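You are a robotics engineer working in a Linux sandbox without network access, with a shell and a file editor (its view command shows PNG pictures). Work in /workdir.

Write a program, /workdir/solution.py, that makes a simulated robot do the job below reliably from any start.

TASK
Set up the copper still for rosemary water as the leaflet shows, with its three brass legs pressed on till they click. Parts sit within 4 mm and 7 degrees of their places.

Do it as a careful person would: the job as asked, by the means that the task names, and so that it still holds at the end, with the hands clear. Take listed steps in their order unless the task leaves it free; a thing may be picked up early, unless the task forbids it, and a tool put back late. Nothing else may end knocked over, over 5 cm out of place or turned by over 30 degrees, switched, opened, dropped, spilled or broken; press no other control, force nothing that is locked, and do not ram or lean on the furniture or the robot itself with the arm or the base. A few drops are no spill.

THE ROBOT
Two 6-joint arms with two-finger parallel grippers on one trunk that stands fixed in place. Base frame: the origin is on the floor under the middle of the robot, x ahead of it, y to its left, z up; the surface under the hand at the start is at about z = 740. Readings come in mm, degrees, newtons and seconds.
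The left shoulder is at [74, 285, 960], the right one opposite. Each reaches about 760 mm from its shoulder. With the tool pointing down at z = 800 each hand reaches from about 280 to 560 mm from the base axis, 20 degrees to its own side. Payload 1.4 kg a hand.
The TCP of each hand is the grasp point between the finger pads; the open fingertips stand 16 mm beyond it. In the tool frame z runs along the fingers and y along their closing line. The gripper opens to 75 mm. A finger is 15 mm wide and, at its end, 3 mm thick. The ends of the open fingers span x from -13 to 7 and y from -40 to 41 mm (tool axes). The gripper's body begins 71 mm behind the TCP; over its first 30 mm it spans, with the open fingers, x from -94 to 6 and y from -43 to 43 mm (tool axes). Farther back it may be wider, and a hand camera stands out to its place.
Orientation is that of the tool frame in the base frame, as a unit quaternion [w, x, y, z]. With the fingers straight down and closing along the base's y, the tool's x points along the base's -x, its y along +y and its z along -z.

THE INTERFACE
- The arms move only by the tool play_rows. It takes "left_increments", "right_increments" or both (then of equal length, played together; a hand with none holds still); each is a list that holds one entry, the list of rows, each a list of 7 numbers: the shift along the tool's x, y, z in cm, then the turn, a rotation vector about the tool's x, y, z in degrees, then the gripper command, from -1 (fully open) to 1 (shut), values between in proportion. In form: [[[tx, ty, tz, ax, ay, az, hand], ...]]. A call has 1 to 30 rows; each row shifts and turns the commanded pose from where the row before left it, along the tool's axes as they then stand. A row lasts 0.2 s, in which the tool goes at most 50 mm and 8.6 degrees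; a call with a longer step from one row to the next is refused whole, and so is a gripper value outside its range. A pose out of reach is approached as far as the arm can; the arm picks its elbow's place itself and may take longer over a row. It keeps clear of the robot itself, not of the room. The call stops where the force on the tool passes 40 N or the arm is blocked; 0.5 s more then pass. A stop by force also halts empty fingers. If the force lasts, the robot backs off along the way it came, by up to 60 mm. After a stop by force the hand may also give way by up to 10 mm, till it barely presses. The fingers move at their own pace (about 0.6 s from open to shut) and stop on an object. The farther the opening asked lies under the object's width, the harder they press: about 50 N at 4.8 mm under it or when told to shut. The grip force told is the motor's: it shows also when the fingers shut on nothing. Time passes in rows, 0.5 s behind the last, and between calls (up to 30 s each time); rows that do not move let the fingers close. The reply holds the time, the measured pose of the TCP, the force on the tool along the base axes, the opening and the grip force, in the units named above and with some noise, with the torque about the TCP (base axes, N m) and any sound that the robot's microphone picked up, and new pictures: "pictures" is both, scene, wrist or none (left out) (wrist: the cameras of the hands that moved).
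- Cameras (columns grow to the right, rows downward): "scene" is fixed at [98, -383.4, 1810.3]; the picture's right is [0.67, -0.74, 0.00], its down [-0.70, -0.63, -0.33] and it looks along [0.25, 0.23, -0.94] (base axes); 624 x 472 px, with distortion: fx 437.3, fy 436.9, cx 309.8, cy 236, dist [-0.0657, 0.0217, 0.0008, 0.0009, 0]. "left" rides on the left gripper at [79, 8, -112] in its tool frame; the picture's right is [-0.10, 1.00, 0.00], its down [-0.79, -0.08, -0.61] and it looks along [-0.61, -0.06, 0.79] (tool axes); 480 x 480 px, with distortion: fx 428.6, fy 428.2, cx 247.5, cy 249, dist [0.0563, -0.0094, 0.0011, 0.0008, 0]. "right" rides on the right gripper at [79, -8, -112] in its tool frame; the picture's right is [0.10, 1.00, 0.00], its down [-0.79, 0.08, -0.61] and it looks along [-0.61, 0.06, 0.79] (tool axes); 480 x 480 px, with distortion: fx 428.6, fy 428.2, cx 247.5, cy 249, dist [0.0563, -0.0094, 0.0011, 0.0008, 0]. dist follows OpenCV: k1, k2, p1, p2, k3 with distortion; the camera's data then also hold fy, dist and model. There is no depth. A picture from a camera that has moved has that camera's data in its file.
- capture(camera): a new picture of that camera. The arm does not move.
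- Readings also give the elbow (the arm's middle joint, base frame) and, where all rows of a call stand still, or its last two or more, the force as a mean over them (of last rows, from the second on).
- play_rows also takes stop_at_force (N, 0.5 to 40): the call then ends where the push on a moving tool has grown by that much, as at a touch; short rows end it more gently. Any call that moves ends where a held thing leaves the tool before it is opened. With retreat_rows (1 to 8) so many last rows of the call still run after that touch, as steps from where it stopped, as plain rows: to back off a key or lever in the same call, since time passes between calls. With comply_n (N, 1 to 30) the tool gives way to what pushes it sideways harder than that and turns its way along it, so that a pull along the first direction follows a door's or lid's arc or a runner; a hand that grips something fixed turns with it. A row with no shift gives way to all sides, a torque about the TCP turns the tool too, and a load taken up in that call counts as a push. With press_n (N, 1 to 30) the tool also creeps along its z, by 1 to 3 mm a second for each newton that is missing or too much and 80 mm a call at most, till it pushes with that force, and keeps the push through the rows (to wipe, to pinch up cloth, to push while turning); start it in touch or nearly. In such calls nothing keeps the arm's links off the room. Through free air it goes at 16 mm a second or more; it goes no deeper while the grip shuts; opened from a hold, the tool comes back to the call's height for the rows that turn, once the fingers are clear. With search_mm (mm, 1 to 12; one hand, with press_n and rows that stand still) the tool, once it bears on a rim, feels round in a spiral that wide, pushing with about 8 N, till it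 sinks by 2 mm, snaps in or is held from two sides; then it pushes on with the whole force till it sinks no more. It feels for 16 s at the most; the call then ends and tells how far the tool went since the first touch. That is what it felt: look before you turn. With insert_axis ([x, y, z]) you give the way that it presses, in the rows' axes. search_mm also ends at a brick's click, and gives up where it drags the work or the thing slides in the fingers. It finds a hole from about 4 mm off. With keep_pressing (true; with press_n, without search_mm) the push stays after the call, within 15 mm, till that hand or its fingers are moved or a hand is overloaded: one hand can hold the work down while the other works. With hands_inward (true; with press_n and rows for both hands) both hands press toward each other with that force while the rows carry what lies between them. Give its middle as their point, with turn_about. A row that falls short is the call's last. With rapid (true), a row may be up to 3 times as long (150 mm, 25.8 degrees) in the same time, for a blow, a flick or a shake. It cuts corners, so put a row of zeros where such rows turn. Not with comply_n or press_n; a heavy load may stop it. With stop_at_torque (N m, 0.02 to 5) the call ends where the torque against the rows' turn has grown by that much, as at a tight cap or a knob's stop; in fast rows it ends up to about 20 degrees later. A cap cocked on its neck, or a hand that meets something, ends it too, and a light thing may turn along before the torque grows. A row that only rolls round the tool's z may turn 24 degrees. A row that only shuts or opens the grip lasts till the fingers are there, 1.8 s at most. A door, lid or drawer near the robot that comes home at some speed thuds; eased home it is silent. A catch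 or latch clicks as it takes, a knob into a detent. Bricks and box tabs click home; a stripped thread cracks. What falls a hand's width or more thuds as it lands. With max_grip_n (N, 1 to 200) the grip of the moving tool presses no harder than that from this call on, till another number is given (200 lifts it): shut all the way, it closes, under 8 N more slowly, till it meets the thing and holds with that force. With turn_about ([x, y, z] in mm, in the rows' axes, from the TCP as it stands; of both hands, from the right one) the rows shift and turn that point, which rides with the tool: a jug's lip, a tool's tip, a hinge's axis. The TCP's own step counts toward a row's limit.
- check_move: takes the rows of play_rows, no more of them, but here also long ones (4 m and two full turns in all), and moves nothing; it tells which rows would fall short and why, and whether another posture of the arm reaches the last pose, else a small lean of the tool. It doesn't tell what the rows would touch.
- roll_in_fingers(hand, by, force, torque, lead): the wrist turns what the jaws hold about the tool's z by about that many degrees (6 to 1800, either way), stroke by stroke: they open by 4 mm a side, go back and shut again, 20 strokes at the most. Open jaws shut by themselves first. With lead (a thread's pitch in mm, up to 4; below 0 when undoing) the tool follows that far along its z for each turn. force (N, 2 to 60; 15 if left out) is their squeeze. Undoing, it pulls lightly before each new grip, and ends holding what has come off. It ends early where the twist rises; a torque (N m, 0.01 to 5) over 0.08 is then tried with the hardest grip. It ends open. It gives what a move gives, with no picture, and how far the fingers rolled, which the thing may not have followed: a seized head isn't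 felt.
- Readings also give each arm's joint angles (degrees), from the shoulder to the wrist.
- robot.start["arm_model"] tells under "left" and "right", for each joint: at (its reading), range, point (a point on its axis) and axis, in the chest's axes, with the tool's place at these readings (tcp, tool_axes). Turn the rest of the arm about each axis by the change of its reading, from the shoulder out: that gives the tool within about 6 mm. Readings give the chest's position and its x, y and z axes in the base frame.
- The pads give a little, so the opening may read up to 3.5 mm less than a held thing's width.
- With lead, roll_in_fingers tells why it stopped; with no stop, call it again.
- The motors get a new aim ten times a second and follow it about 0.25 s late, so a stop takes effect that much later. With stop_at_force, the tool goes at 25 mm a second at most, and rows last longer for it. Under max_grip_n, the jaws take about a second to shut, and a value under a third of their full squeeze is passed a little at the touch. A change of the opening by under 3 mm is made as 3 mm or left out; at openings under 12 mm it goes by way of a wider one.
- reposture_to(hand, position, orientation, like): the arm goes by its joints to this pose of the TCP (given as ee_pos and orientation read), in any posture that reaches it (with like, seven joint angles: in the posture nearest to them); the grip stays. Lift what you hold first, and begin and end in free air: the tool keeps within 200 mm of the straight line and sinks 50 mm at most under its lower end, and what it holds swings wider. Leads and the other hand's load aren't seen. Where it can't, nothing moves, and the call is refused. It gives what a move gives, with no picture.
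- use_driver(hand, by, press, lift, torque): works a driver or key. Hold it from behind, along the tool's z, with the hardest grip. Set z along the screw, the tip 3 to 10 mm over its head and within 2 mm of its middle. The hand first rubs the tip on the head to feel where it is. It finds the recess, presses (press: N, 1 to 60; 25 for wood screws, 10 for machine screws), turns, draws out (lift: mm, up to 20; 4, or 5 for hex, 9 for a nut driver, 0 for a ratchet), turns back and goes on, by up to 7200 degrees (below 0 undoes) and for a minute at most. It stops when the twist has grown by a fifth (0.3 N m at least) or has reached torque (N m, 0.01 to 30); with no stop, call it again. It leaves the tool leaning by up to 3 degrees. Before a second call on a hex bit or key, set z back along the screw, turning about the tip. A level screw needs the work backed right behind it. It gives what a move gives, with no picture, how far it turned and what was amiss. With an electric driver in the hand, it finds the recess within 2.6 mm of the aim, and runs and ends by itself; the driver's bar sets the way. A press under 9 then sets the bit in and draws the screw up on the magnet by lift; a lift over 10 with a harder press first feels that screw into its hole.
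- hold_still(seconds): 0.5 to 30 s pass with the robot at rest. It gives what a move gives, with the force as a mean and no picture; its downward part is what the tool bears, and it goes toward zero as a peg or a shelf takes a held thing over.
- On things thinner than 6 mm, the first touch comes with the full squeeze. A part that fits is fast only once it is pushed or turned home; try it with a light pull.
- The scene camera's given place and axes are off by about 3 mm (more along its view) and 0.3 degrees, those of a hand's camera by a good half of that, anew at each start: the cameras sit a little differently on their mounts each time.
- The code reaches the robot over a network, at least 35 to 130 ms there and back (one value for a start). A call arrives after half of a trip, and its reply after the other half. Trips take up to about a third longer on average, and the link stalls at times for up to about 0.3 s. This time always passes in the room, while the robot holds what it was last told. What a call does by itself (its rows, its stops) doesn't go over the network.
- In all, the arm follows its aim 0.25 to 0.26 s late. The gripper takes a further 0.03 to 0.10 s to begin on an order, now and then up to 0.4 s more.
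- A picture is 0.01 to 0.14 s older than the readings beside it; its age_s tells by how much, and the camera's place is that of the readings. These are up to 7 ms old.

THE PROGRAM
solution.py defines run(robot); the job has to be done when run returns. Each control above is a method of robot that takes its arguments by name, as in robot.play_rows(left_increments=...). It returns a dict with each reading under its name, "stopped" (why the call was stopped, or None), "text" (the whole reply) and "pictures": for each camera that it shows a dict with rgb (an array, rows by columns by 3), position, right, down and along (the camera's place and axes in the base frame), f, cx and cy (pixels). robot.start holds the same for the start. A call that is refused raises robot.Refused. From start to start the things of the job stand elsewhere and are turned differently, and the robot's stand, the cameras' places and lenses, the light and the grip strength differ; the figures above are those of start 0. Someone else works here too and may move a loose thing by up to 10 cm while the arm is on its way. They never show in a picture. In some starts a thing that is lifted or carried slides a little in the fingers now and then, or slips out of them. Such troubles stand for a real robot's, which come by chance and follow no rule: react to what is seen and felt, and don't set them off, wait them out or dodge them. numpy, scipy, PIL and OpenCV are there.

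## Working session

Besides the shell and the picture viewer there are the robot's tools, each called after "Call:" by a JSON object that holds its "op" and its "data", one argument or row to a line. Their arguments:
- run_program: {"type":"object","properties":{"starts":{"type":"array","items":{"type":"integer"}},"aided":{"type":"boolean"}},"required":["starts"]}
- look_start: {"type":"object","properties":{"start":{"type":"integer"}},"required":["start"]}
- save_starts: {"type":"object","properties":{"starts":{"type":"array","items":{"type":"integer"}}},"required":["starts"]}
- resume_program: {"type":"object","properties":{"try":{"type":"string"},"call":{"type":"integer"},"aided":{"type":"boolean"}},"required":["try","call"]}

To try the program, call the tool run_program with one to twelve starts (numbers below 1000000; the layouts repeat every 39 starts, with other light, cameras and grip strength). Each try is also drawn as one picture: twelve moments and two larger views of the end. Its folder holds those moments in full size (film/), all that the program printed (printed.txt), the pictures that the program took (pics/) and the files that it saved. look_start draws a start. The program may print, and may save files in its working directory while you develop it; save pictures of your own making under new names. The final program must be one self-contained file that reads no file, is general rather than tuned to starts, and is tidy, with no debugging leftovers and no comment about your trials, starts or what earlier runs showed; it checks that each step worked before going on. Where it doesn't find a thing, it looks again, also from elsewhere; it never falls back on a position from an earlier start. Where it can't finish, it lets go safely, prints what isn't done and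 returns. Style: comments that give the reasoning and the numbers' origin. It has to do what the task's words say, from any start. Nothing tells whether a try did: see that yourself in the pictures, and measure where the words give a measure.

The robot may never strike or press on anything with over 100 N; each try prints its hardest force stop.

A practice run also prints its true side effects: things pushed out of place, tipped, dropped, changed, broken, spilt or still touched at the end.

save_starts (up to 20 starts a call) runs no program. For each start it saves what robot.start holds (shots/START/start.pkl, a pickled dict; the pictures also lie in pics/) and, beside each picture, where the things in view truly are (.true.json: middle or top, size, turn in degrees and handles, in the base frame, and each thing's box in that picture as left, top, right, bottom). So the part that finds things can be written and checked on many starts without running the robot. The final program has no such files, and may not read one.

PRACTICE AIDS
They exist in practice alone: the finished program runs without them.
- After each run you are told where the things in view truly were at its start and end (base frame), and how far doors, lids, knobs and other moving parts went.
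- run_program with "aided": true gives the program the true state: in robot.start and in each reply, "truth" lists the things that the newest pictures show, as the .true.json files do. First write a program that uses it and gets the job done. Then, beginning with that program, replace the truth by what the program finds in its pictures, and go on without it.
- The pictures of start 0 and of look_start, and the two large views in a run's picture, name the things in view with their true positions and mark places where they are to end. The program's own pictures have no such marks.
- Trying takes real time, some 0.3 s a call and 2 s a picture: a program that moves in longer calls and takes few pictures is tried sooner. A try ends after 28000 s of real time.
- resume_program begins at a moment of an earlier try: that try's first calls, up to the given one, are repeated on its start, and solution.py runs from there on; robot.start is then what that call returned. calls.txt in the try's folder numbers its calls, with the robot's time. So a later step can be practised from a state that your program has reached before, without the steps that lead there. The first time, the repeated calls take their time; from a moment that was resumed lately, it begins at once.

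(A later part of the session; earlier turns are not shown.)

View /workdir/v/m3.png

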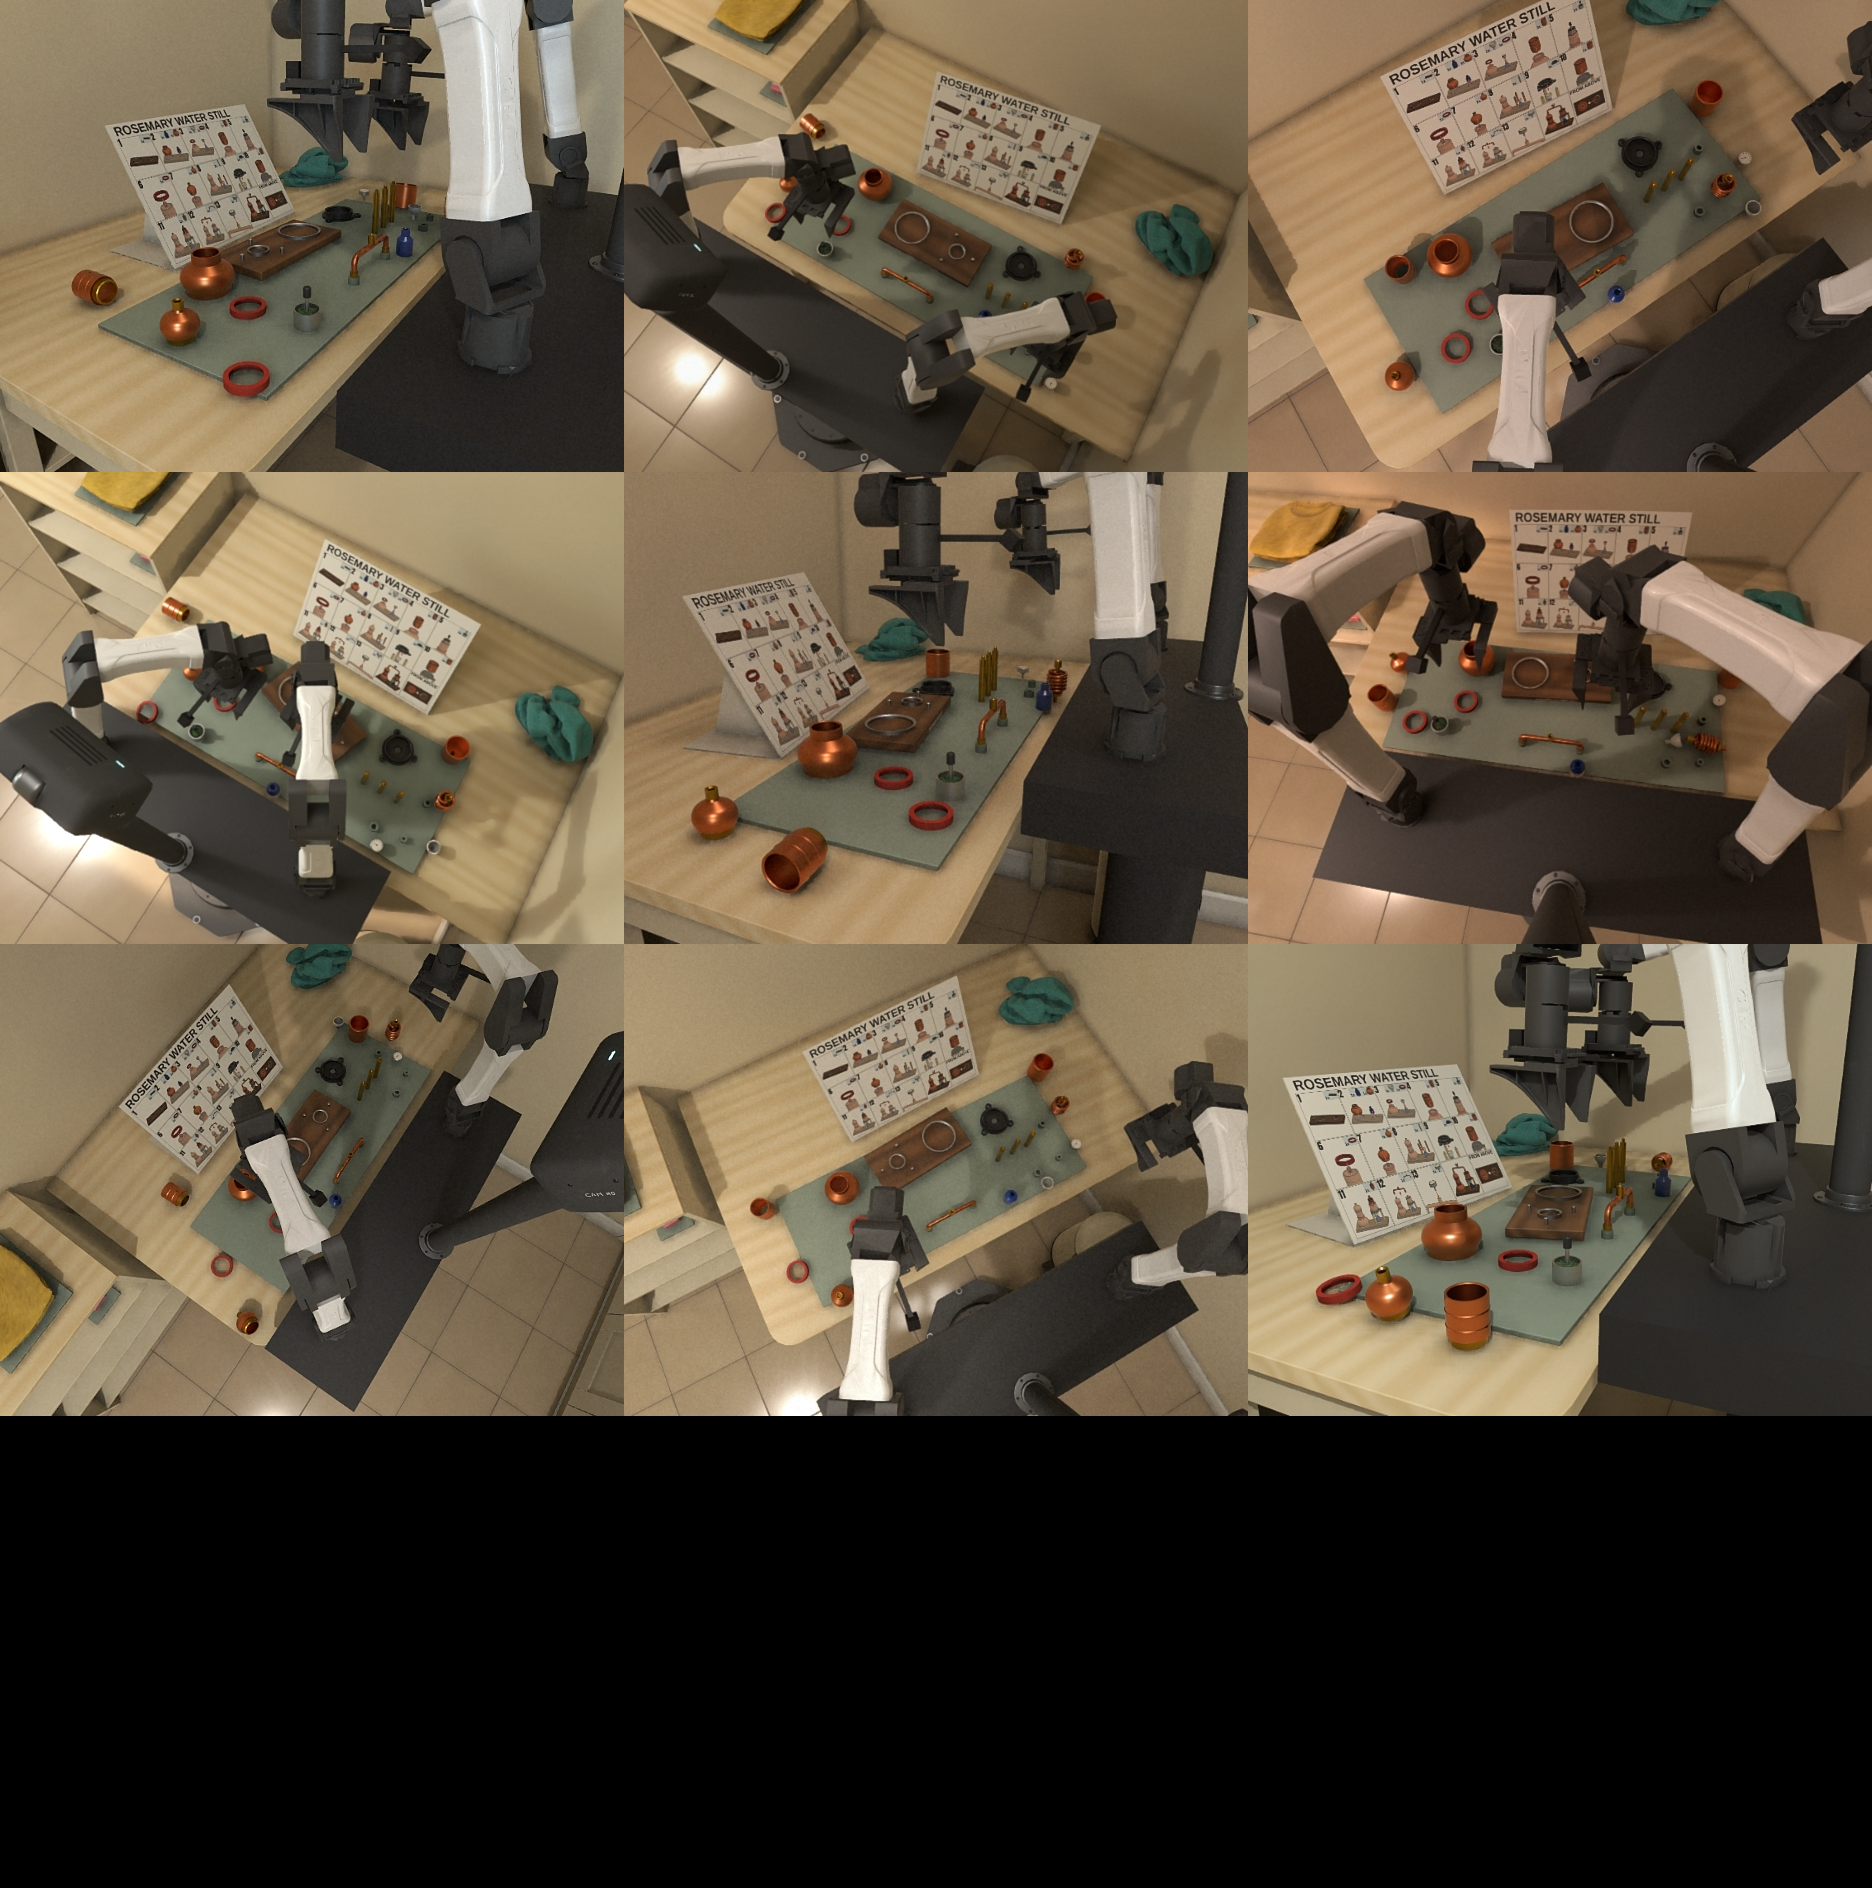

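```bash
cd /workdir; python3 -c "
import json,pickle,numpy as np
np.set_printoptions(precision=2,suppress=True,linewidth=200)
names={}
for i in range(39):
    d=pickle.load(open(f'shots/{i}/start.pkl','rb'))
    s=d['scene']
    print(i,s['position'].round(),s['along'].round(2),round(s['f']),s['rgb'].shape[:2],'L',np.round(d['left_ee_pos']),'R',np.round(d['right_ee_pos']),d['left']['f'],d['left']['rgb'].shape[:2],d['chest position'])
    for c in ['scene','left','right']:
        for t in json.load(open(f'shots/{i}/pics/000_{c}.true.json'))['things']:
            names.setdefault(t['name'],set()).add(tuple(t['size']))
            for k in t:
                if k not in ('name','centre','size','yaw','tilt','foot_top_z','box'): print(t)
for k,v in names.items(): print(k,v)
"
```

```text
Traceback (most recent call last):
  File "<string>", line 7, in <module>
    s=d['scene']
      ~^^^^^^^^^
KeyError: 'scene'
```

```bash
cd /workdir; python3 -c "
import json,pickle,numpy as np
np.set_printoptions(precision=2,suppress=True,linewidth=200)
names={}
for i in range(39):
    d=pickle.load(open(f'shots/{i}/start.pkl','rb'))
    s=d['pictures']['scene'];l=d['pictures']['left']
    print(i,s['position'].round(),s['along'].round(2),round(s['f']),s['rgb'].shape[:2],'L',np.round(d['left_ee_pos']),'R',np.round(d['right_ee_pos']),l['f'],l['rgb'].shape[:2],d['chest position'])
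    for c in ['scene','left','right']:
        for t in json.load(open(f'shots/{i}/pics/000_{c}.true.json'))['things']:
            names.setdefault(t['name'],set()).add(tuple(t['size']))
            for k in t:
                if k not in ('name','centre','size','yaw','tilt','foot_top_z','box'): print(t)
for k,v in names.items(): print(k,v)
"
```

```text
0 [  98. -383. 1810.] [ 0.25  0.23 -0.94] 437 (472, 624) L [274.  28. 972.] R [ 278. -273.  970.] 428.6 (480, 480) [-0.2, -0.2, 959.9]
1 [ 417.  699. 1520.] [-0.04 -0.67 -0.74] 429 (472, 624) L [263.  70. 971.] R [ 297. -154.  971.] 428.6 (480, 480) [0.1, -0.0, 960.0]
2 [ 158. -266. 1851.] [ 0.2   0.17 -0.96] 518 (472, 624) L [321. 101. 971.] R [ 304. -141.  999.] 428.6 (480, 480) [0.1, -0.0, 960.0]
3 [  13.  -20. 1485.] [ 0.42 -0.14 -0.9 ] 294 (472, 624) L [275.  18. 972.] R [ 292. -266. 1010.] 428.6 (480, 480) [-0.1, -0.1, 960.0]
4 [-506. 1036. 1170.] [ 0.64 -0.74 -0.23] 587 (472, 624) L [ 297.  154. 1024.] R [ 260.  -88. 1002.] 428.6 (480, 480) [-0.2, 0.0, 960.1]
5 [-560.  869. 1439.] [ 0.69 -0.55 -0.47] 587 (472, 624) L [318. 230. 971.] R [270. -54. 972.] 428.6 (480, 480) [-0.0, -0.1, 959.9]
6 [ 134.   17. 1853.] [ 0.26 -0.01 -0.97] 472 (472, 624) L [268.  62. 998.] R [ 363. -210.  971.] 428.6 (480, 480) [-0.1, -0.0, 960.0]
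7 [ 269.  730. 1405.] [ 0.22 -0.76 -0.62] 472 (472, 624) L [271.  50. 971.] R [ 336. -254.  998.] 428.6 (480, 480) [-0.1, -0.0, 960.1]
8 [  20.   -6. 1489.] [ 0.49 -0.04 -0.87] 319 (472, 624) L [300. 141. 970.] R [ 266. -456. 1007.] 428.6 (480, 480) [0.0, -0.1, 960.0]
9 [  68.  168. 2200.] [ 0.28 -0.14 -0.95] 587 (472, 624) L [310. 114. 972.] R [ 264. -461.  970.] 428.6 (480, 480) [0.0, 0.3, 959.8]
10 [ 223.  126. 1910.] [ 0.18 -0.08 -0.98] 466 (472, 624) L [356. 257. 972.] R [ 288. -421.  968.] 428.6 (480, 480) [-0.0, -0.0, 959.9]
11 [-512.  931. 1374.] [ 0.65 -0.64 -0.41] 587 (472, 624) L [328. 218. 971.] R [ 310. -122.  971.] 428.6 (480, 480) [-0.0, 0.0, 960.0]
12 [ 108.  779. 1248.] [ 0.24 -0.83 -0.5 ] 542 (472, 624) L [267.  55. 972.] R [ 288. -169. 1032.] 428.6 (480, 480) [-0.0, 0.0, 959.8]
13 [ 229.  293. 1806.] [ 0.23 -0.23 -0.94] 506 (472, 624) L [294. 156. 994.] R [ 268. -456. 1009.] 428.6 (480, 480) [0.0, 0.1, 960.0]
14 [ 203.  -14. 1887.] [ 0.17  0.01 -0.99] 436 (472, 624) L [ 277.  445. 1016.] R [ 248. -482.  969.] 428.6 (480, 480) [-0.1, -0.1, 960.1]
15 [ 207.  -98. 1897.] [ 0.18  0.11 -0.98] 444 (472, 624) L [ 262.  463. 1024.] R [ 263. -464. 1017.] 428.6 (480, 480) [0.1, -0.1, 959.9]
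16 [ 189. -276. 1842.] [ 0.28  0.15 -0.95] 506 (472, 624) L [318. 102. 972.] R [ 342. -195.  971.] 428.6 (480, 480) [-0.0, -0.0, 960.1]
17 [  17.    4. 1486.] [ 0.45  0.03 -0.89] 265 (472, 624) L [311. 240. 972.] R [269. -59. 971.] 428.6 (480, 480) [-0.0, -0.1, 960.1]
18 [-205. -613. 1522.] [ 0.6   0.46 -0.65] 555 (472, 624) L [316. 114. 971.] R [ 307. -131. 1014.] 428.6 (480, 480) [-0.1, 0.0, 960.0]
19 [ 136. -155. 1892.] [ 0.25  0.08 -0.96] 507 (472, 624) L [306. 133. 971.] R [ 266. -462.  969.] 428.6 (480, 480) [-0.0, 0.0, 960.0]
20 [ -23. -312. 2151.] [ 0.31  0.2  -0.93] 587 (472, 624) L [352. 188. 971.] R [ 311. -126.  996.] 428.6 (480, 480) [0.0, -0.1, 960.1]
21 [-380.  919. 1455.] [ 0.57 -0.68 -0.46] 587 (472, 624) L [ 310.  132. 1010.] R [ 298. -152.  971.] 428.6 (480, 480) [-0.1, 0.2, 959.9]
22 [ 188.  665. 1446.] [ 0.14 -0.7  -0.7 ] 506 (472, 624) L [268.  48. 972.] R [ 348. -192.  971.] 428.6 (480, 480) [0.3, 0.1, 960.2]
23 [  38. -194. 1859.] [ 0.31  0.21 -0.93] 462 (472, 624) L [346. 195. 970.] R [ 280. -432. 1007.] 428.6 (480, 480) [-0.0, 0.1, 959.9]
24 [  39.   28. 1854.] [ 0.34 -0.03 -0.94] 517 (472, 624) L [ 257.   97. 1022.] R [ 268. -456.  969.] 428.6 (480, 480) [-0.1, 0.1, 959.9]
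25 [  16.    9. 1486.] [ 0.44  0.06 -0.89] 343 (472, 624) L [310. 246. 999.] R [274. -29. 971.] 428.6 (480, 480) [-0.1, -0.0, 959.9]
26 [  37. -402. 2115.] [ 0.28  0.26 -0.92] 587 (472, 624) L [304. 140. 973.] R [ 305. -133.  971.] 428.6 (480, 480) [-0.1, -0.1, 960.0]
27 [ 190.  -82. 1867.] [ 0.18  0.08 -0.98] 524 (472, 624) L [347. 193. 970.] R [ 281. -438.  969.] 428.6 (480, 480) [0.0, 0.3, 960.0]
28 [  41.  -88. 2224.] [ 0.25 -0.   -0.97] 587 (472, 624) L [319.  98. 972.] R [ 232. -501.  991.] 428.6 (480, 480) [-0.0, 0.0, 960.1]
29 [-371.  903. 2149.] [ 0.4  -0.52 -0.75] 587 (472, 624) L [ 258.   86. 1022.] R [ 290. -156.  971.] 428.6 (480, 480) [0.1, -0.0, 960.1]
30 [ -14.  764. 1144.] [ 0.5  -0.8  -0.35] 512 (472, 624) L [ 302.  147. 1016.] R [ 347. -192.  972.] 428.6 (480, 480) [0.0, -0.2, 960.0]
31 [ -63. -437. 2163.] [ 0.34  0.2  -0.92] 587 (472, 624) L [267.  69. 970.] R [ 227. -499.  969.] 428.6 (480, 480) [-0.2, -0.1, 959.8]
32 [ 221.  147. 1872.] [ 0.21 -0.14 -0.97] 556 (472, 624) L [314. 104. 973.] R [ 263. -461. 1010.] 428.6 (480, 480) [0.1, -0.1, 960.2]
33 [ -14. -333. 2183.] [ 0.29  0.17 -0.94] 587 (472, 624) L [269.  57. 972.] R [ 310. -135.  976.] 428.6 (480, 480) [0.0, 0.1, 960.1]
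34 [  52.  963. 1119.] [ 0.35 -0.88 -0.32] 559 (472, 624) L [321. 232. 971.] R [ 293. -407.  967.] 428.6 (480, 480) [0.1, 0.1, 960.0]
35 [  14.    8. 1484.] [ 0.42  0.06 -0.91] 334 (472, 624) L [318. 235. 971.] R [270. -38. 973.] 428.6 (480, 480) [0.2, -0.0, 960.0]
36 [ 143.  280. 1838.] [ 0.16 -0.24 -0.96] 402 (472, 624) L [313. 114. 999.] R [ 240. -489. 1010.] 428.6 (480, 480) [-0.2, 0.1, 960.0]
37 [ 242.   98. 1899.] [ 0.23 -0.12 -0.97] 438 (472, 624) L [ 305.  136. 1016.] R [ 265. -465. 1004.] 428.6 (480, 480) [0.0, 0.0, 959.8]
38 [  29.  836. 1080.] [ 0.37 -0.89 -0.26] 580 (472, 624) L [310. 121. 972.] R [ 299. -148.  972.] 428.6 (480, 480) [0.1, 0.1, 960.0]
still plinth {(270.0, 130.0, 32.0)}
copper boiler {(96.0, 96.0, 70.0)}
red seal {(58.0, 58.0, 11.0)}
copper column {(50.0, 50.0, 62.0)}
herb basket {(41.0, 41.0, 64.0)}
copper dome {(58.0, 58.0, 62.0)}
blue bottle {(34.0, 34.0, 54.0)}
drip cone {(32.0, 30.0, 33.0)}
cooler cradle {(96.0, 97.0, 17.0)}
copper cooler {(60.0, 60.0, 60.0)}
copper coil {(44.0, 42.0, 93.0)}
arched pipe {(149.0, 15.0, 68.0)}
dial thermometer {(30.0, 30.0, 30.0)}
brass leg {(14.0, 14.0, 101.0)}
still kit board {(800.0, 320.0, 28.0)}
```

```bash
cd /workdir; cat > geo.py <<'E'
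import numpy as np, cv2, json
def load(p):
    c=json.load(open(p+'.json')); c['rgb']=cv2.imread(p+'.png')[:,:,::-1].copy(); return c
def K(c): return np.array([[c['f'],0,c['cx']],[0,c.get('fy',c['f']),c['cy']],[0,0,1.]])
def Rm(c): return np.array([c['right'],c['down'],c['along']],float).T
def ray(c,uv):
    n=cv2.undistortPoints(np.array(uv,float).reshape(-1,1,2),K(c),np.array(c['dist'],float)).reshape(-1,2)
    d=np.c_[n,np.ones(len(n))]@Rm(c).T
    return d/np.linalg.norm(d,axis=1)[:,None]
def onz(c,uv,z):
    d=ray(c,uv);p=np.array(c['position']);return p+d*((z-p[2])/d[:,2])[:,None]
def proj(c,P):
    q=(np.array(P,float).reshape(-1,3)-c['position'])@Rm(c)
    return cv2.projectPoints(q,np.zeros(3),np.zeros(3),K(c),np.array(c['dist'],float))[0].reshape(-1,2)
E
python3 -c "
from geo import *
c=load('shots/0/pics/000_scene')
print(onz(c,[(298,163),(441,230)],745))
for z in (900,950,1000): print(onz(c,[(328,48),(492,128)],z))
"
```

```text
[[ 513.79636934   39.81887173  745.        ]
 [ 621.06109163 -370.09663429  745.        ]]
[[ 760.21729967  155.56523636  900.        ]
 [ 847.81808954 -306.07932626  900.        ]]
[[ 723.84372504  125.9615213   950.        ]
 [ 806.63287095 -310.32631482  950.        ]]
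[[ 687.47015042   96.35780624 1000.        ]
 [ 765.44765237 -314.57330338 1000.        ]]
```

```bash
cd /workdir; cat > solution.py <<'E'
import numpy as np, time, os, sys
from scipy.spatial.transform import Rotation as Rot
np.set_printoptions(precision=1,suppress=True,linewidth=200)
DOWN=np.diag([-1.,1,-1])
def rot(v): return Rot.from_rotvec(np.radians(v)).as_matrix()
def pose(r,h):
    q=r[h+'_orientation']; return np.array(r[h+'_ee_pos']),Rot.from_quat([q[1],q[2],q[3],q[0]]).as_matrix()
def rows(p0,R0,p1,R1,g,step=40,ang=8):
    rv=Rot.from_matrix(R0.T@R1).as_rotvec()
    n=int(max(1,np.ceil(np.linalg.norm(p1-p0)/step),np.ceil(np.degrees(np.linalg.norm(rv))/ang)))
    out=[];R=R0
    for i in range(n):
        out.append([*(R.T@(p1-p0)/n/10),*np.degrees(rv/n),g]); R=R@Rot.from_rotvec(rv/n).as_matrix()
    return [[float(x) for x in r] for r in out]
def run(robot):
    print(os.getcwd(), os.cpu_count(), sys.version, [a for a in dir(robot) if a[0]!='_'])
    r=robot.start
    def go(h,p,R,pic='wrist',g=-1):
        nonlocal r
        p0,R0=pose(r,h)
        t=time.time()
        r=robot.play_rows(**{h+'_increments':[rows(p0,R0,np.array(p,float),R,g)+[[0,0,0,0,0,0,g]]]},pictures=pic)
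        p1,R1=pose(r,h)
        print(h,p,'err',p1-p,Rot.from_matrix(R1@R.T).as_rotvec(degrees=True),r[h+'_joint angles'],r[h+'_force'],r['stopped'],r['t'],round(time.time()-t,2))
    go('left',[280,300,980],DOWN)
    print(r['text']); print(r.keys()); print(r.get('truth'))
    Rl=rot([0,0,13])@rot([0,-25,0])@DOWN
    go('right',[400,-200,950],Rl)
    for y in (-320,-230,-140,-50):
        for z,x in ((950,575),(880,540),(830,490)):
            go('right',[x-(y+140)*0.23,y,z],Rl)
    go('right',[400,-200,950],Rl)
    for i in range(3):
        r=robot.play_rows(right_increments=[[[0,0,0,0,0,0,-1]]]); print(pose(r,'right')[0])
    print(robot.check_move(right_increments=[[[-60,0,0,0,0,0,-1]]]))
E
```

```text
(no output)
```

Call:
{"op": "run_program", "data": {
  "starts": [0],
  "aided": true
}}

```text
start 0: the program ran to its end; ended at 26 s after 19 calls; force stops 0; side effects: none; picture: runs/003_start0/film.png
truly, at the start (base frame, mm): still plinth middle [393.0, -140.0, 764.0], turned -90.0 degrees; copper boiler middle [453.0, 82.0, 783.0], turned -90.0 degrees; red seal middle [338.0, 85.0, 753.0], turned -90.0 degrees; copper column middle [458.0, 195.0, 779.0], turned -90.0 degrees; herb basket middle [246.0, 92.0, 780.0], turned -90.0 degrees; copper dome middle [224.0, 246.0, 779.0], turned 71.0 degrees; blue bottle middle [207.0, -272.0, 775.0], turned 179.0 degrees; drip cone middle [250.0, -562.0, 756.0], turned -133.0 degrees; cooler cradle middle [415.0, -347.0, 756.0], turned 98.0 degrees; copper cooler middle [532.0, -441.0, 776.0], turned 40.0 degrees; copper coil middle [321.0, -498.0, 795.0], turned -16.0 degrees; arched pipe middle [253.0, -140.0, 785.0], turned -90.0 degrees; dial thermometer middle [253.0, -437.0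, 763.0], turned 12.0 degrees; brass leg middle [333.0, -330.0, 798.0], turned -90.0 degrees; brass leg middle [333.0, -376.0, 798.0], turned -90.0 degrees; brass leg middle [333.0, -422.0, 798.0], turned -90.0 degrees
truly, at the end (base frame, mm): still plinth middle [393.0, -140.0, 764.0], turned -90.0 degrees; copper boiler middle [453.0, 82.0, 783.0], turned -90.0 degrees; red seal middle [338.0, 85.0, 753.0], turned -90.0 degrees; copper column middle [458.0, 195.0, 779.0], turned -90.0 degrees; herb basket middle [246.0, 92.0, 780.0], turned -90.0 degrees; red seal middle [428.0, 278.0, 750.0], turned 154.0 degrees; copper dome middle [224.0, 246.0, 779.0], turned 71.0 degrees; blue bottle middle [207.0, -272.0, 775.0], turned 179.0 degrees; drip cone middle [250.0, -562.0, 756.0], turned -133.0 degrees; cooler cradle middle [415.0, -347.0, 756.0], turned 98.0 degrees; copper cooler middle [532.0, -441.0, 776.0], turned 40.0 degrees; copper coil middle [321.0, -498.0, 795.0], turned -16.0 degrees; arched pipe middle [253.0, -140.0, 785.0], turned -90.0 degrees; dial thermometer middle [253.0, -437.0, 763.0], turned 12.0 degrees; brass leg middle [333.0, -330.0, 798.0], turned -90.0 degrees; brass leg middle [333.0, -376.0, 798.0], turned -90.0 degrees
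 the last pose from here)', 'right hand would fall short': 'row 1 (row 1: joint 4 at its end (1 is at the shoulder); short by 431.0 mm and 0.0 degrees; no clear posture reaches the last pose from here)', 'truth': [{'name': 'still plinth', 'centre': [393.0, -140.0, 764.0], 'size': [270.0, 130.0, 32.0], 'yaw': -90.0, 'tilt': 0, 'foot_top_z': [748.0, 780.0]}, {'name': 'copper boiler', 'centre': [453.0, 82.0, 783.0], 'size': [96.0, 96.0, 70.0], 'yaw': -90.0, 'tilt': 0, 'foot_top_z': [748.0, 818.0]}, {'name': 'red seal', 'centre': [338.0, 85.0, 753.0], 'size': [58.0, 58.0, 11.0], 'yaw': -90.0, 'tilt': 0, 'foot_top_z': [748.0, 759.0]}, {'name': 'copper column', 'centre': [458.0, 195.0, 779.0], 'size': [50.0, 50.0, 62.0], 'yaw': -90.0, 'tilt': 0, 'foot_top_z': [748.0, 810.0]}, {'name': 'herb basket', 'centre': [246.0, 92.0, 780.0], 'size': [41.0, 41.0, 64.0], 'yaw': -90.0, 'tilt': 0, 'foot_top_z': [748.0, 812.0]}, {'name': 'red seal', 'centre': [428.0, 278.0, 750.0], 'size': [58.0, 58.0, 11.0], 'yaw': 154.0, 'tilt': 10, 'foot_top_z': [738.0, 762.0]}, {'name': 'copper dome', 'centre': [224.0, 246.0, 779.0], 'size': [58.0, 58.0, 62.0], 'yaw': 71.0, 'tilt': 0, 'foot_top_z': [748.0, 810.0]}, {'name': 'blue bottle', 'centre': [207.0, -272.0, 775.0], 'size': [34.0, 34.0, 54.0], 'yaw': 179.0, 'tilt': 0, 'foot_top_z': [748.0, 802.0]}, {'name': 'drip cone', 'centre': [250.0, -562.0, 756.0], 'size': [32.0, 30.0, 33.0], 'yaw': -133.0, 'tilt': 0, 'foot_top_z': [740.0, 773.0]}, {'name': 'cooler cradle', 'centre': [415.0, -347.0, 756.0], 'size': [96.0, 97.0, 17.0], 'yaw': 98.0, 'tilt': 0, 'foot_top_z': [748.0, 765.0]}, {'name': 'copper cooler', 'centre': [532.0, -441.0, 776.0], 'size': [60.0, 60.0, 60.0], 'yaw': 40.0, 'tilt': 13, 'foot_top_z': [737.0, 814.0]}, {'name': 'copper coil', 'centre':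 [321.0, -498.0, 795.0], 'size': [44.0, 42.0, 93.0], 'yaw': -16.0, 'tilt': 0, 'foot_top_z': [748.0, 841.0]}, {'name': 'arched pipe', 'centre': [253.0, -140.0, 785.0], 'size': [149.0, 15.0, 68.0], 'yaw': -90.0, 'tilt': 0, 'foot_top_z': [751.0, 819.0]}, {'name': 'dial thermometer', 'centre': [253.0, -437.0, 763.0], 'size': [30.0, 30.0, 30.0], 'yaw': 12.0, 'tilt': 0, 'foot_top_z': [748.0, 778.0]}, {'name': 'brass leg', 'centre': [333.0, -330.0, 798.0], 'size': [14.0, 14.0, 101.0], 'yaw': -90.0, 'tilt': 0, 'foot_top_z': [748.0, 849.0]}, {'name': 'brass leg', 'centre': [333.0, -376.0, 798.0], 'size': [14.0, 14.0, 101.0], 'yaw': -90.0, 'tilt': 0, 'foot_top_z': [748.0, 849.0]}], 'pictures': {}}
```

```bash
cd /workdir; ls -R runs/003_start0; cut -c1-330 runs/003_start0/printed.txt; cat runs/003_start0/calls.txt | cut -c1-200
```

```text
runs/003_start0:
calls.txt
film
film.png
pics
printed.txt
solution.py

runs/003_start0/film:
00_0s.png
01_0s.png
02_6s.png
03_6s.png
04_11s.png
05_11s.png
06_17s.png
07_17s.png
08_23s.png
09_23s.png
10_26s.png
11_26s.png

runs/003_start0/pics:
000_left.json
000_left.png
000_right.json
000_right.png
000_scene.json
000_scene.png
001_left.json
001_left.png
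002_right.json
002_right.png
003_right.json
003_right.png
005_right.json
005_right.png
006_right.json
006_right.png
007_right.json
007_right.png
008_right.json
008_right.png
010_right.json
010_right.png
011_right.json
011_right.png
012_right.json
012_right.png
013_right.json
013_right.png
015_right.json
015_right.png
016_right.json
016_right.png
017_right.json
017_right.png
018_right.json
018_right.png
/workdir/runs/003_start0 2 3.13.15 (main, Aug  5 2026, 12:25:43) [GCC 15.3.0] ['Refused', 'start']
left [280, 300, 980] err [3.3 2.  0.8] [ 0.7 -0.5  0. ] [0.1, -1.5, 0.0, 105.8, 75.2, 90.7, 0.1] [2.4, -0.6, 0.8] None 2.2 1.44
t: 2.2
left_ee_pos: [283.3, 302.0, 980.8]
left_orientation: [0.004, 0.0, 1.0, 0.006]
left_force: [2.4, -0.6, 0.8]
left_moment: [0.03, -0.02, 0.02]
left_gripper_width: 75.0
left_finger_force: 0.1
left_joint angles: [0.1, -1.5, 0.0, 105.8, 75.2, 90.7, 0.1]
left_elbow: [73.0, 299.8, 1223.7]
right_ee_pos: [278.5, -272.9, 970.5]
right_orientation: [-0.011, -0.002, 1.0, 0.005]
right_force: [0.8, -1.0, 0.0]
right_moment: [0.03, -0.03, -0.06]
right_gripper_width: 75.0
right_finger_force: 0.0
right_joint angles: [5.5, -0.6, 0.0, 107.6, 74.3, 89.3, 5.3]
right_elbow: [76.9, -297.9, 1224.0]
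left joints allow a turn about the tool's z of: [120.0, -120.0]
chest position: [-0.2, -0.2, 959.9]
chest axes: [[1.0, 0.0, 0.0], [0.0, 1.0, 0.0], [0.0, 0.0, 1.0]]
dict_keys(['stopped', 'text', 't', 'left_ee_pos', 'left_orientation', 'left_force', 'left_moment', 'left_gripper_width', 'left_finger_force', 'left_joint angles', 'left_elbow', 'right_ee_pos', 'right_orientation', 'right_force', 'right_moment', 'right_gripper_width', 'right_finger_force', 'right_joint angles', 'right_elbow', "le
[{'name': 'still plinth', 'centre': [393.0, -140.0, 764.0], 'size': [270.0, 130.0, 32.0], 'yaw': -90.0, 'tilt': 0, 'foot_top_z': [748.0, 780.0]}, {'name': 'copper boiler', 'centre': [453.0, 82.0, 783.0], 'size': [96.0, 96.0, 70.0], 'yaw': -90.0, 'tilt': 0, 'foot_top_z': [748.0, 818.0]}, {'name': 'red seal', 'centre': [338.0, 85.
right [400, -200, 950] err [-5.   1.2  4.3] [ 0.9  0.4 -0.3] [16.7, 4.1, 0.0, 107.1, 44.0, 90.8, 4.1] [-2.1, -0.8, 0.5] None 3.8 1.07
right [616.4, -320, 950] err [-12.1   8.   -1.8] [-1.4 -0.1 -0.5] [-1.6, 61.2, 0.0, 19.7, 74.6, 85.3, -13.4] [2.4, 0.6, 1.0] None 5.8 1.18
right [581.4, -320, 880] err [3.6 0.7 4.3] [ 0.1 -1.6  0. ] [-3.1, 45.5, 0.0, 64.1, 44.6, 83.1, -14.6] [-7.6, 1.9, -1.9] None 7.0 1.0
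right [531.4, -320, 830] err [ -4.1   1.  -10.6] [0.2 2.4 0.2] [-3.4, 39.7, 0.0, 88.4, 30.2, 83.1, -15.1] [2.8, 0.0, 0.3] None 8.2 0.78
right [595.7, -230, 950] err [-4.4  0.6 -1.2] [0.3 1.3 1.1] [7.0, 57.1, 0.0, 27.3, 71.9, 86.7, -6.2] [2.5, -0.4, 1.2] None 10.2 1.19
right [560.7, -230, 880] err [ 5.5 -2.3  9.3] [ 0.5 -3.1 -0.2] [7.3, 39.5, 0.0, 73.9, 38.6, 87.6, -5.0] [-4.9, -1.5, -2.0] None 11.5 0.95
right [510.7, -230, 830] err [-4.4 -2.  -6.8] [-0.3  2.  -0.3] [8.4, 35.4, 0.0, 95.2, 26.5, 88.3, -4.0] [4.1, 0.5, 0.0] None 12.9 1.08
right [575.0, -140, 950] err [-1.2  3.   2.1] [-0.5  0.2  0.2] [18.0, 57.0, 0.0, 26.9, 71.5, 92.4, 4.2] [6.7, 2.4, 2.1] None 14.7 1.06
right [540.0, -140, 880] err [ 3.  -1.6  6.5] [ 0.6 -2.1 -0.1] [18.5, 39.9, 0.0, 73.4, 39.5, 92.5, 5.1] [-5.3, -1.6, -1.8] None 15.9 0.9
right [490.0, -140, 830] err [ -6.8  -2.6 -10.9] [-0.8  2.7  0.2] [20.8, 36.5, 0.0, 94.0, 27.5, 92.9, 7.0] [3.0, 1.5, -1.0] None 17.1 0.86
right [554.3, -50, 950] err [-2.7 -5.4  5.1] [ 0.7 -1.6  0.1] [27.3, 62.2, 0.0, 16.6, 75.2, 96.0, 12.9] [-0.9, -1.3, 1.0] None 18.8 1.19
right [519.3, -50, 880] err [2.3 1.6 3.4] [ 0.7 -1.6 -0.1] [29.6, 45.6, 0.0, 64.2, 44.5, 97.1, 15.1] [-6.4, -4.3, -1.4] None 20.2 0.94
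right [469.3, -50, 830] err [ -3.1  -4.4 -10.1] [-1.2  2.4 -0. ] [32.3, 41.5, 0.0, 85.1, 32.3, 97.8, 17.7] [3.3, 1.5, -0.9] None 21.4 0.88
right [400, -200, 950] err [-2.4  5.9  4.4] [ 0.1 -1.6 -1.1] [18.2, 3.5, 0.0, 108.1, 42.0, 93.0, 5.5] [3.6, 1.1, 0.7] None 23.5 1.11
[ 397.7 -194.3  954.2]
[ 397.7 -194.3  954.2]
[ 397.6 -194.3  954.2]
{'stopped': None, 'text': 'right hand would fall short: row 1 (row 1: joint 4 at its end (1 is at the shoulder); short by 431.0 mm and 0.0 degrees; no clear posture reaches the last pose from here)', 'right hand would fall short': 'row 1 (row 1: joint 4 at its end (1 is at the shoulder); short by 431.0 mm and 0.0 degrees; no cle
1 2.2 s play_rows
2 3.8 s play_rows
3 5.8 s play_rows
4 7.0 s play_rows
5 8.2 s play_rows
6 10.2 s play_rows
7 11.5 s play_rows
8 12.9 s play_rows
9 14.7 s play_rows
10 15.9 s play_rows
11 17.1 s play_rows
12 18.8 s play_rows
13 20.2 s play_rows
14 21.4 s play_rows
15 23.5 s play_rows
16 24.3 s play_rows
17 25.1 s play_rows
18 25.9 s play_rows
19 26.0 s check_move
```

View /workdir/runs/003_start0/film.png

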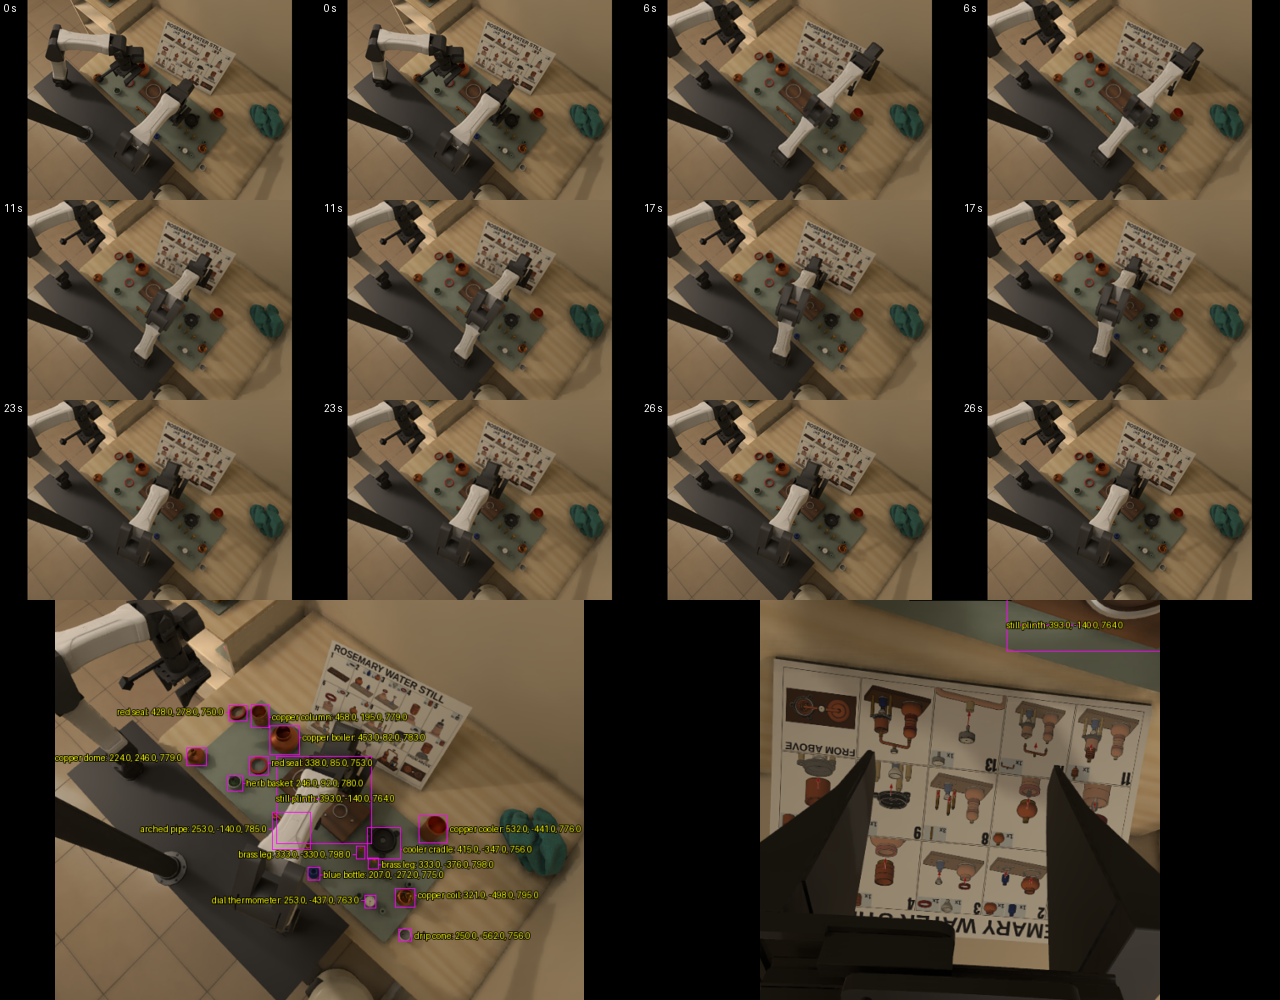

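```bash
cd /workdir; python3 -c "
from PIL import Image
import glob
fs=sorted(glob.glob('runs/003_start0/pics/*_right.png'))[2:14]
W=Image.new('RGB',(480*4,480*3))
for k,f in enumerate(fs): W.paste(Image.open(f).rotate(180).point(lambda v:min(255,int(v*1.5))),((3-k//3)*480,(k%3)*480))
W.save('v/l.png')
"
```

```text
(no output)
```

View /workdir/v/l.png

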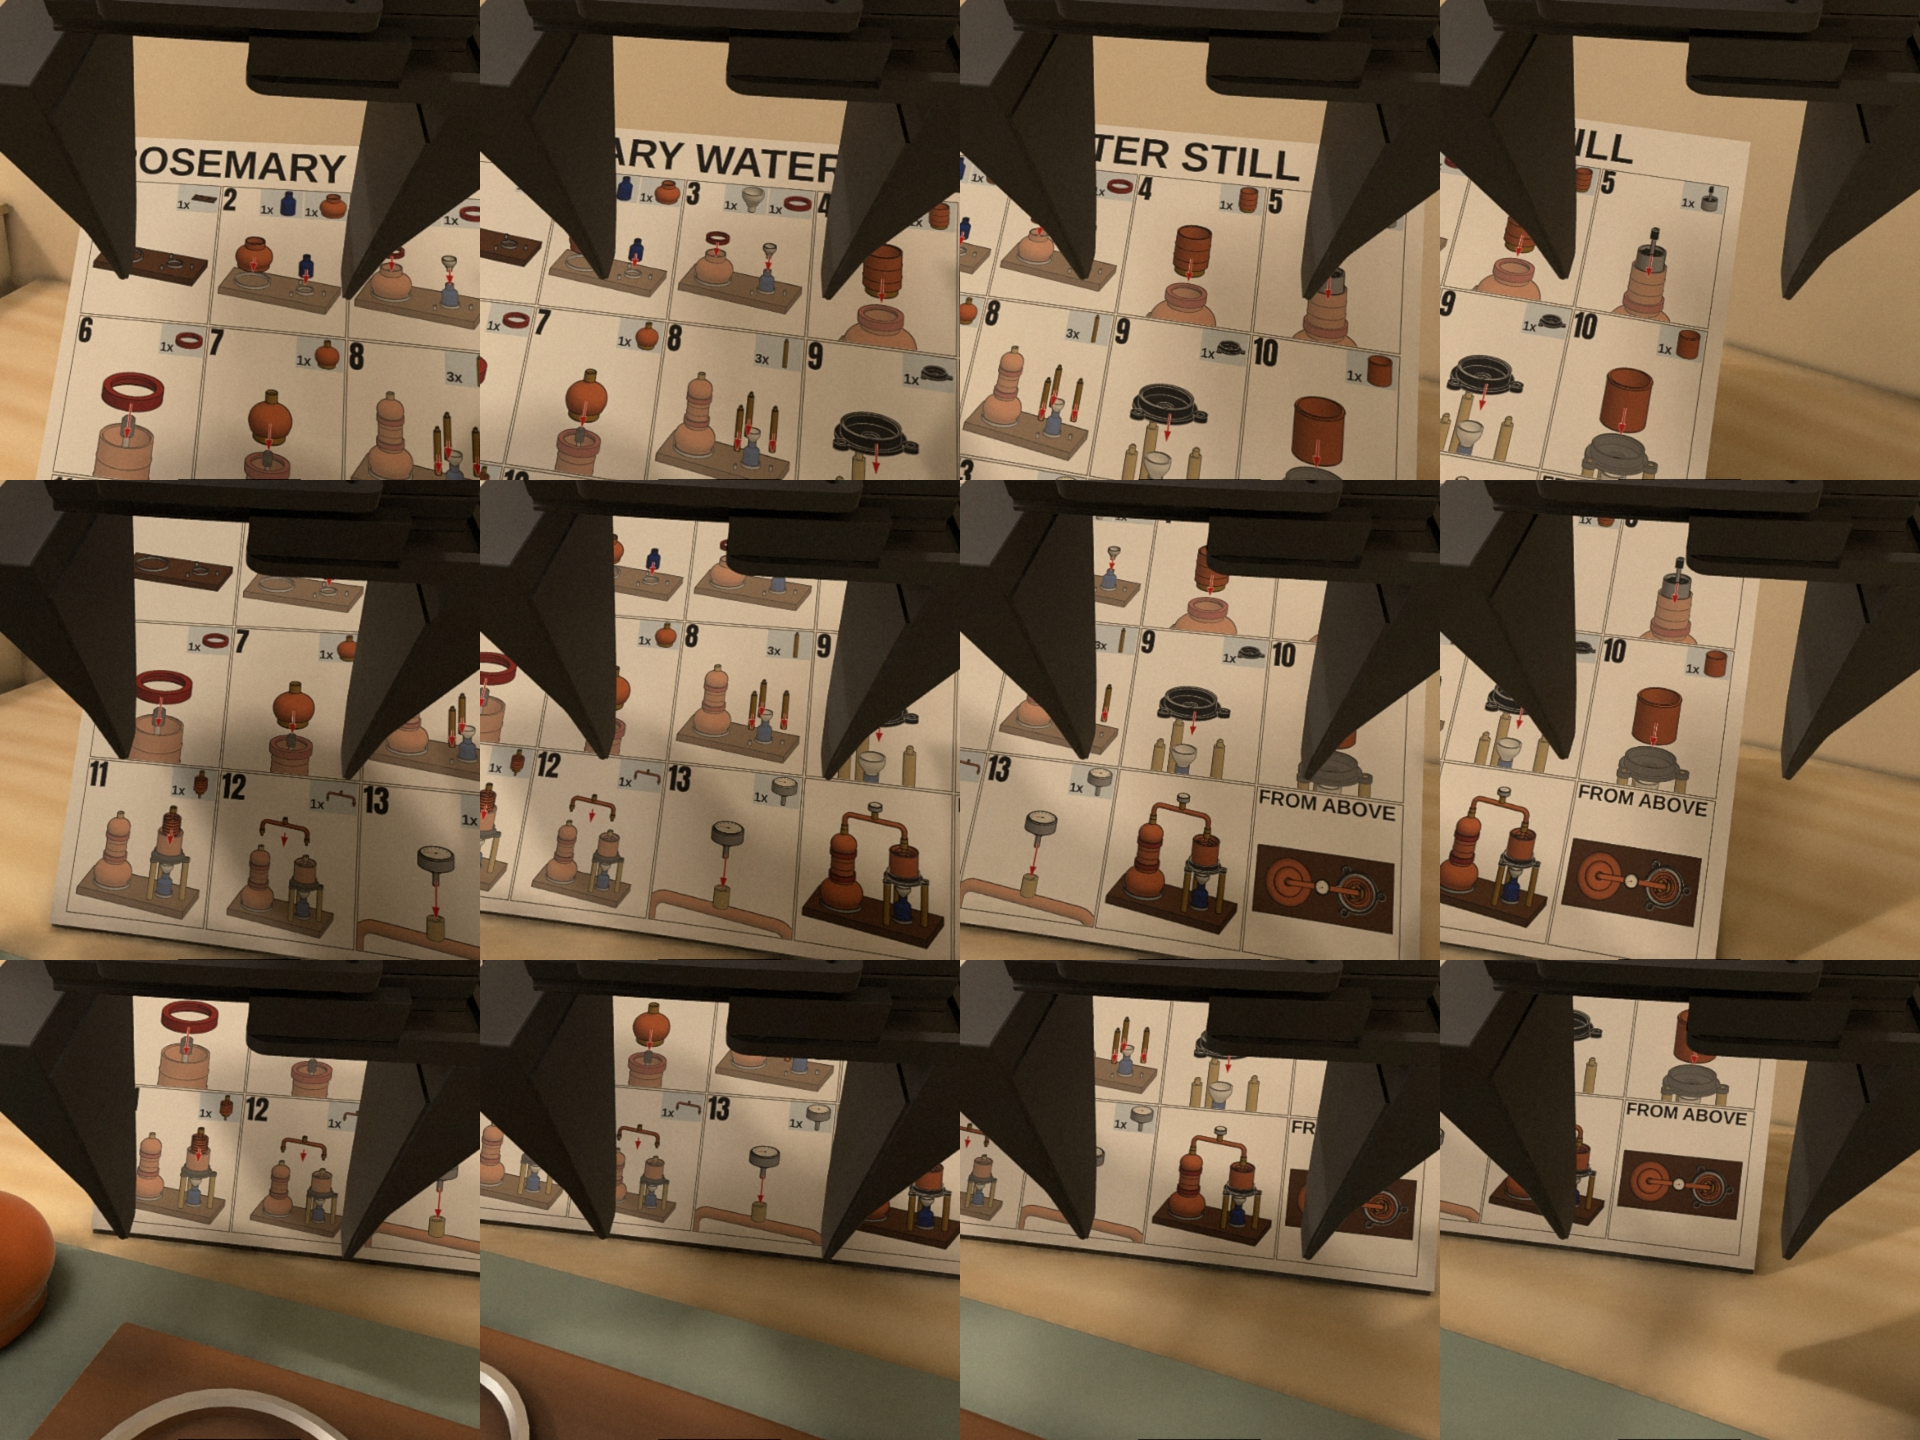

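```bash
cd /workdir; cat > solution.py <<'E'
import numpy as np, time, os, sys, json
from scipy.spatial.transform import Rotation as Rot
np.set_printoptions(precision=1,suppress=True,linewidth=200)
DOWN=np.diag([-1.,1,-1])
def rot(v): return Rot.from_rotvec(np.radians(v)).as_matrix()
def pose(r,h):
    q=r[h+'_orientation']; return np.array(r[h+'_ee_pos']),Rot.from_quat([q[1],q[2],q[3],q[0]]).as_matrix()
def rows(p0,R0,p1,R1,g,step=40,ang=8):
    rv=Rot.from_matrix(R0.T@R1).as_rotvec()
    n=int(max(1,np.ceil(np.linalg.norm(p1-p0)/step),np.ceil(np.degrees(np.linalg.norm(rv))/ang)))
    out=[];R=R0
    for i in range(n):
        out.append([*(R.T@(p1-p0)/n/10),*np.degrees(rv/n),g]); R=R@Rot.from_rotvec(rv/n).as_matrix()
    return [[float(x) for x in r] for r in out]
def run(robot):
    r=robot.start
    def go(h,p,R,pic='wrist',g=-1):
        nonlocal r
        p0,R0=pose(r,h)
        kw={'pictures':pic} if pic else {}
        r=robot.play_rows(**{h+'_increments':[rows(p0,R0,np.array(p,float),R,g)+[[0,0,0,0,0,0,g]]]},**kw)
        p1,R1=pose(r,h)
        print(h,p,'err',p1-p,Rot.from_matrix(R1@R.T).as_rotvec(degrees=True),r[h+'_joint angles'],r[h+'_force'],r['stopped'],r['t'])
    go('left',[280,300,980],DOWN,None)
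    go('right',[280,-300,980],DOWN,'both')
    T=r['truth']
    seen=set()
    for t in T:
        if t['name'] in seen or t['name']=='still kit board': continue
        seen.add(t['name'])
        c=np.array(t['centre']); top=t['foot_top_z'][1]
        pts=[c]
        if t['name']=='still plinth': pts=[c+[0,-65,0],c+[0,65,0]]
        if t['name']=='arched pipe': pts=[c+[0,-40,0],c+[0,40,0]]
        for c in pts:
            h='left' if c[1]>0 else 'right'
            sh=np.array([60,300 if h=='left' else -300])
            yaw=np.degrees(np.arctan2(*(c[:2]-sh)[::-1]))
            for pitch in (25,0,-25):
                R=rot([0,0,yaw])@rot([0,-pitch,0])@DOWN
                p=np.array([c[0],c[1],top+12])-R@np.array([5,0,20])
                print(t['name'],pitch)
                if pitch==25: go(h,[p[0],p[1],930],R,None)
                go(h,p,R)
            go(h,[p[0],p[1],930],R,None)
        go(h,[280,sh[1],980],DOWN,None)
E
```

```text
(no output)
```

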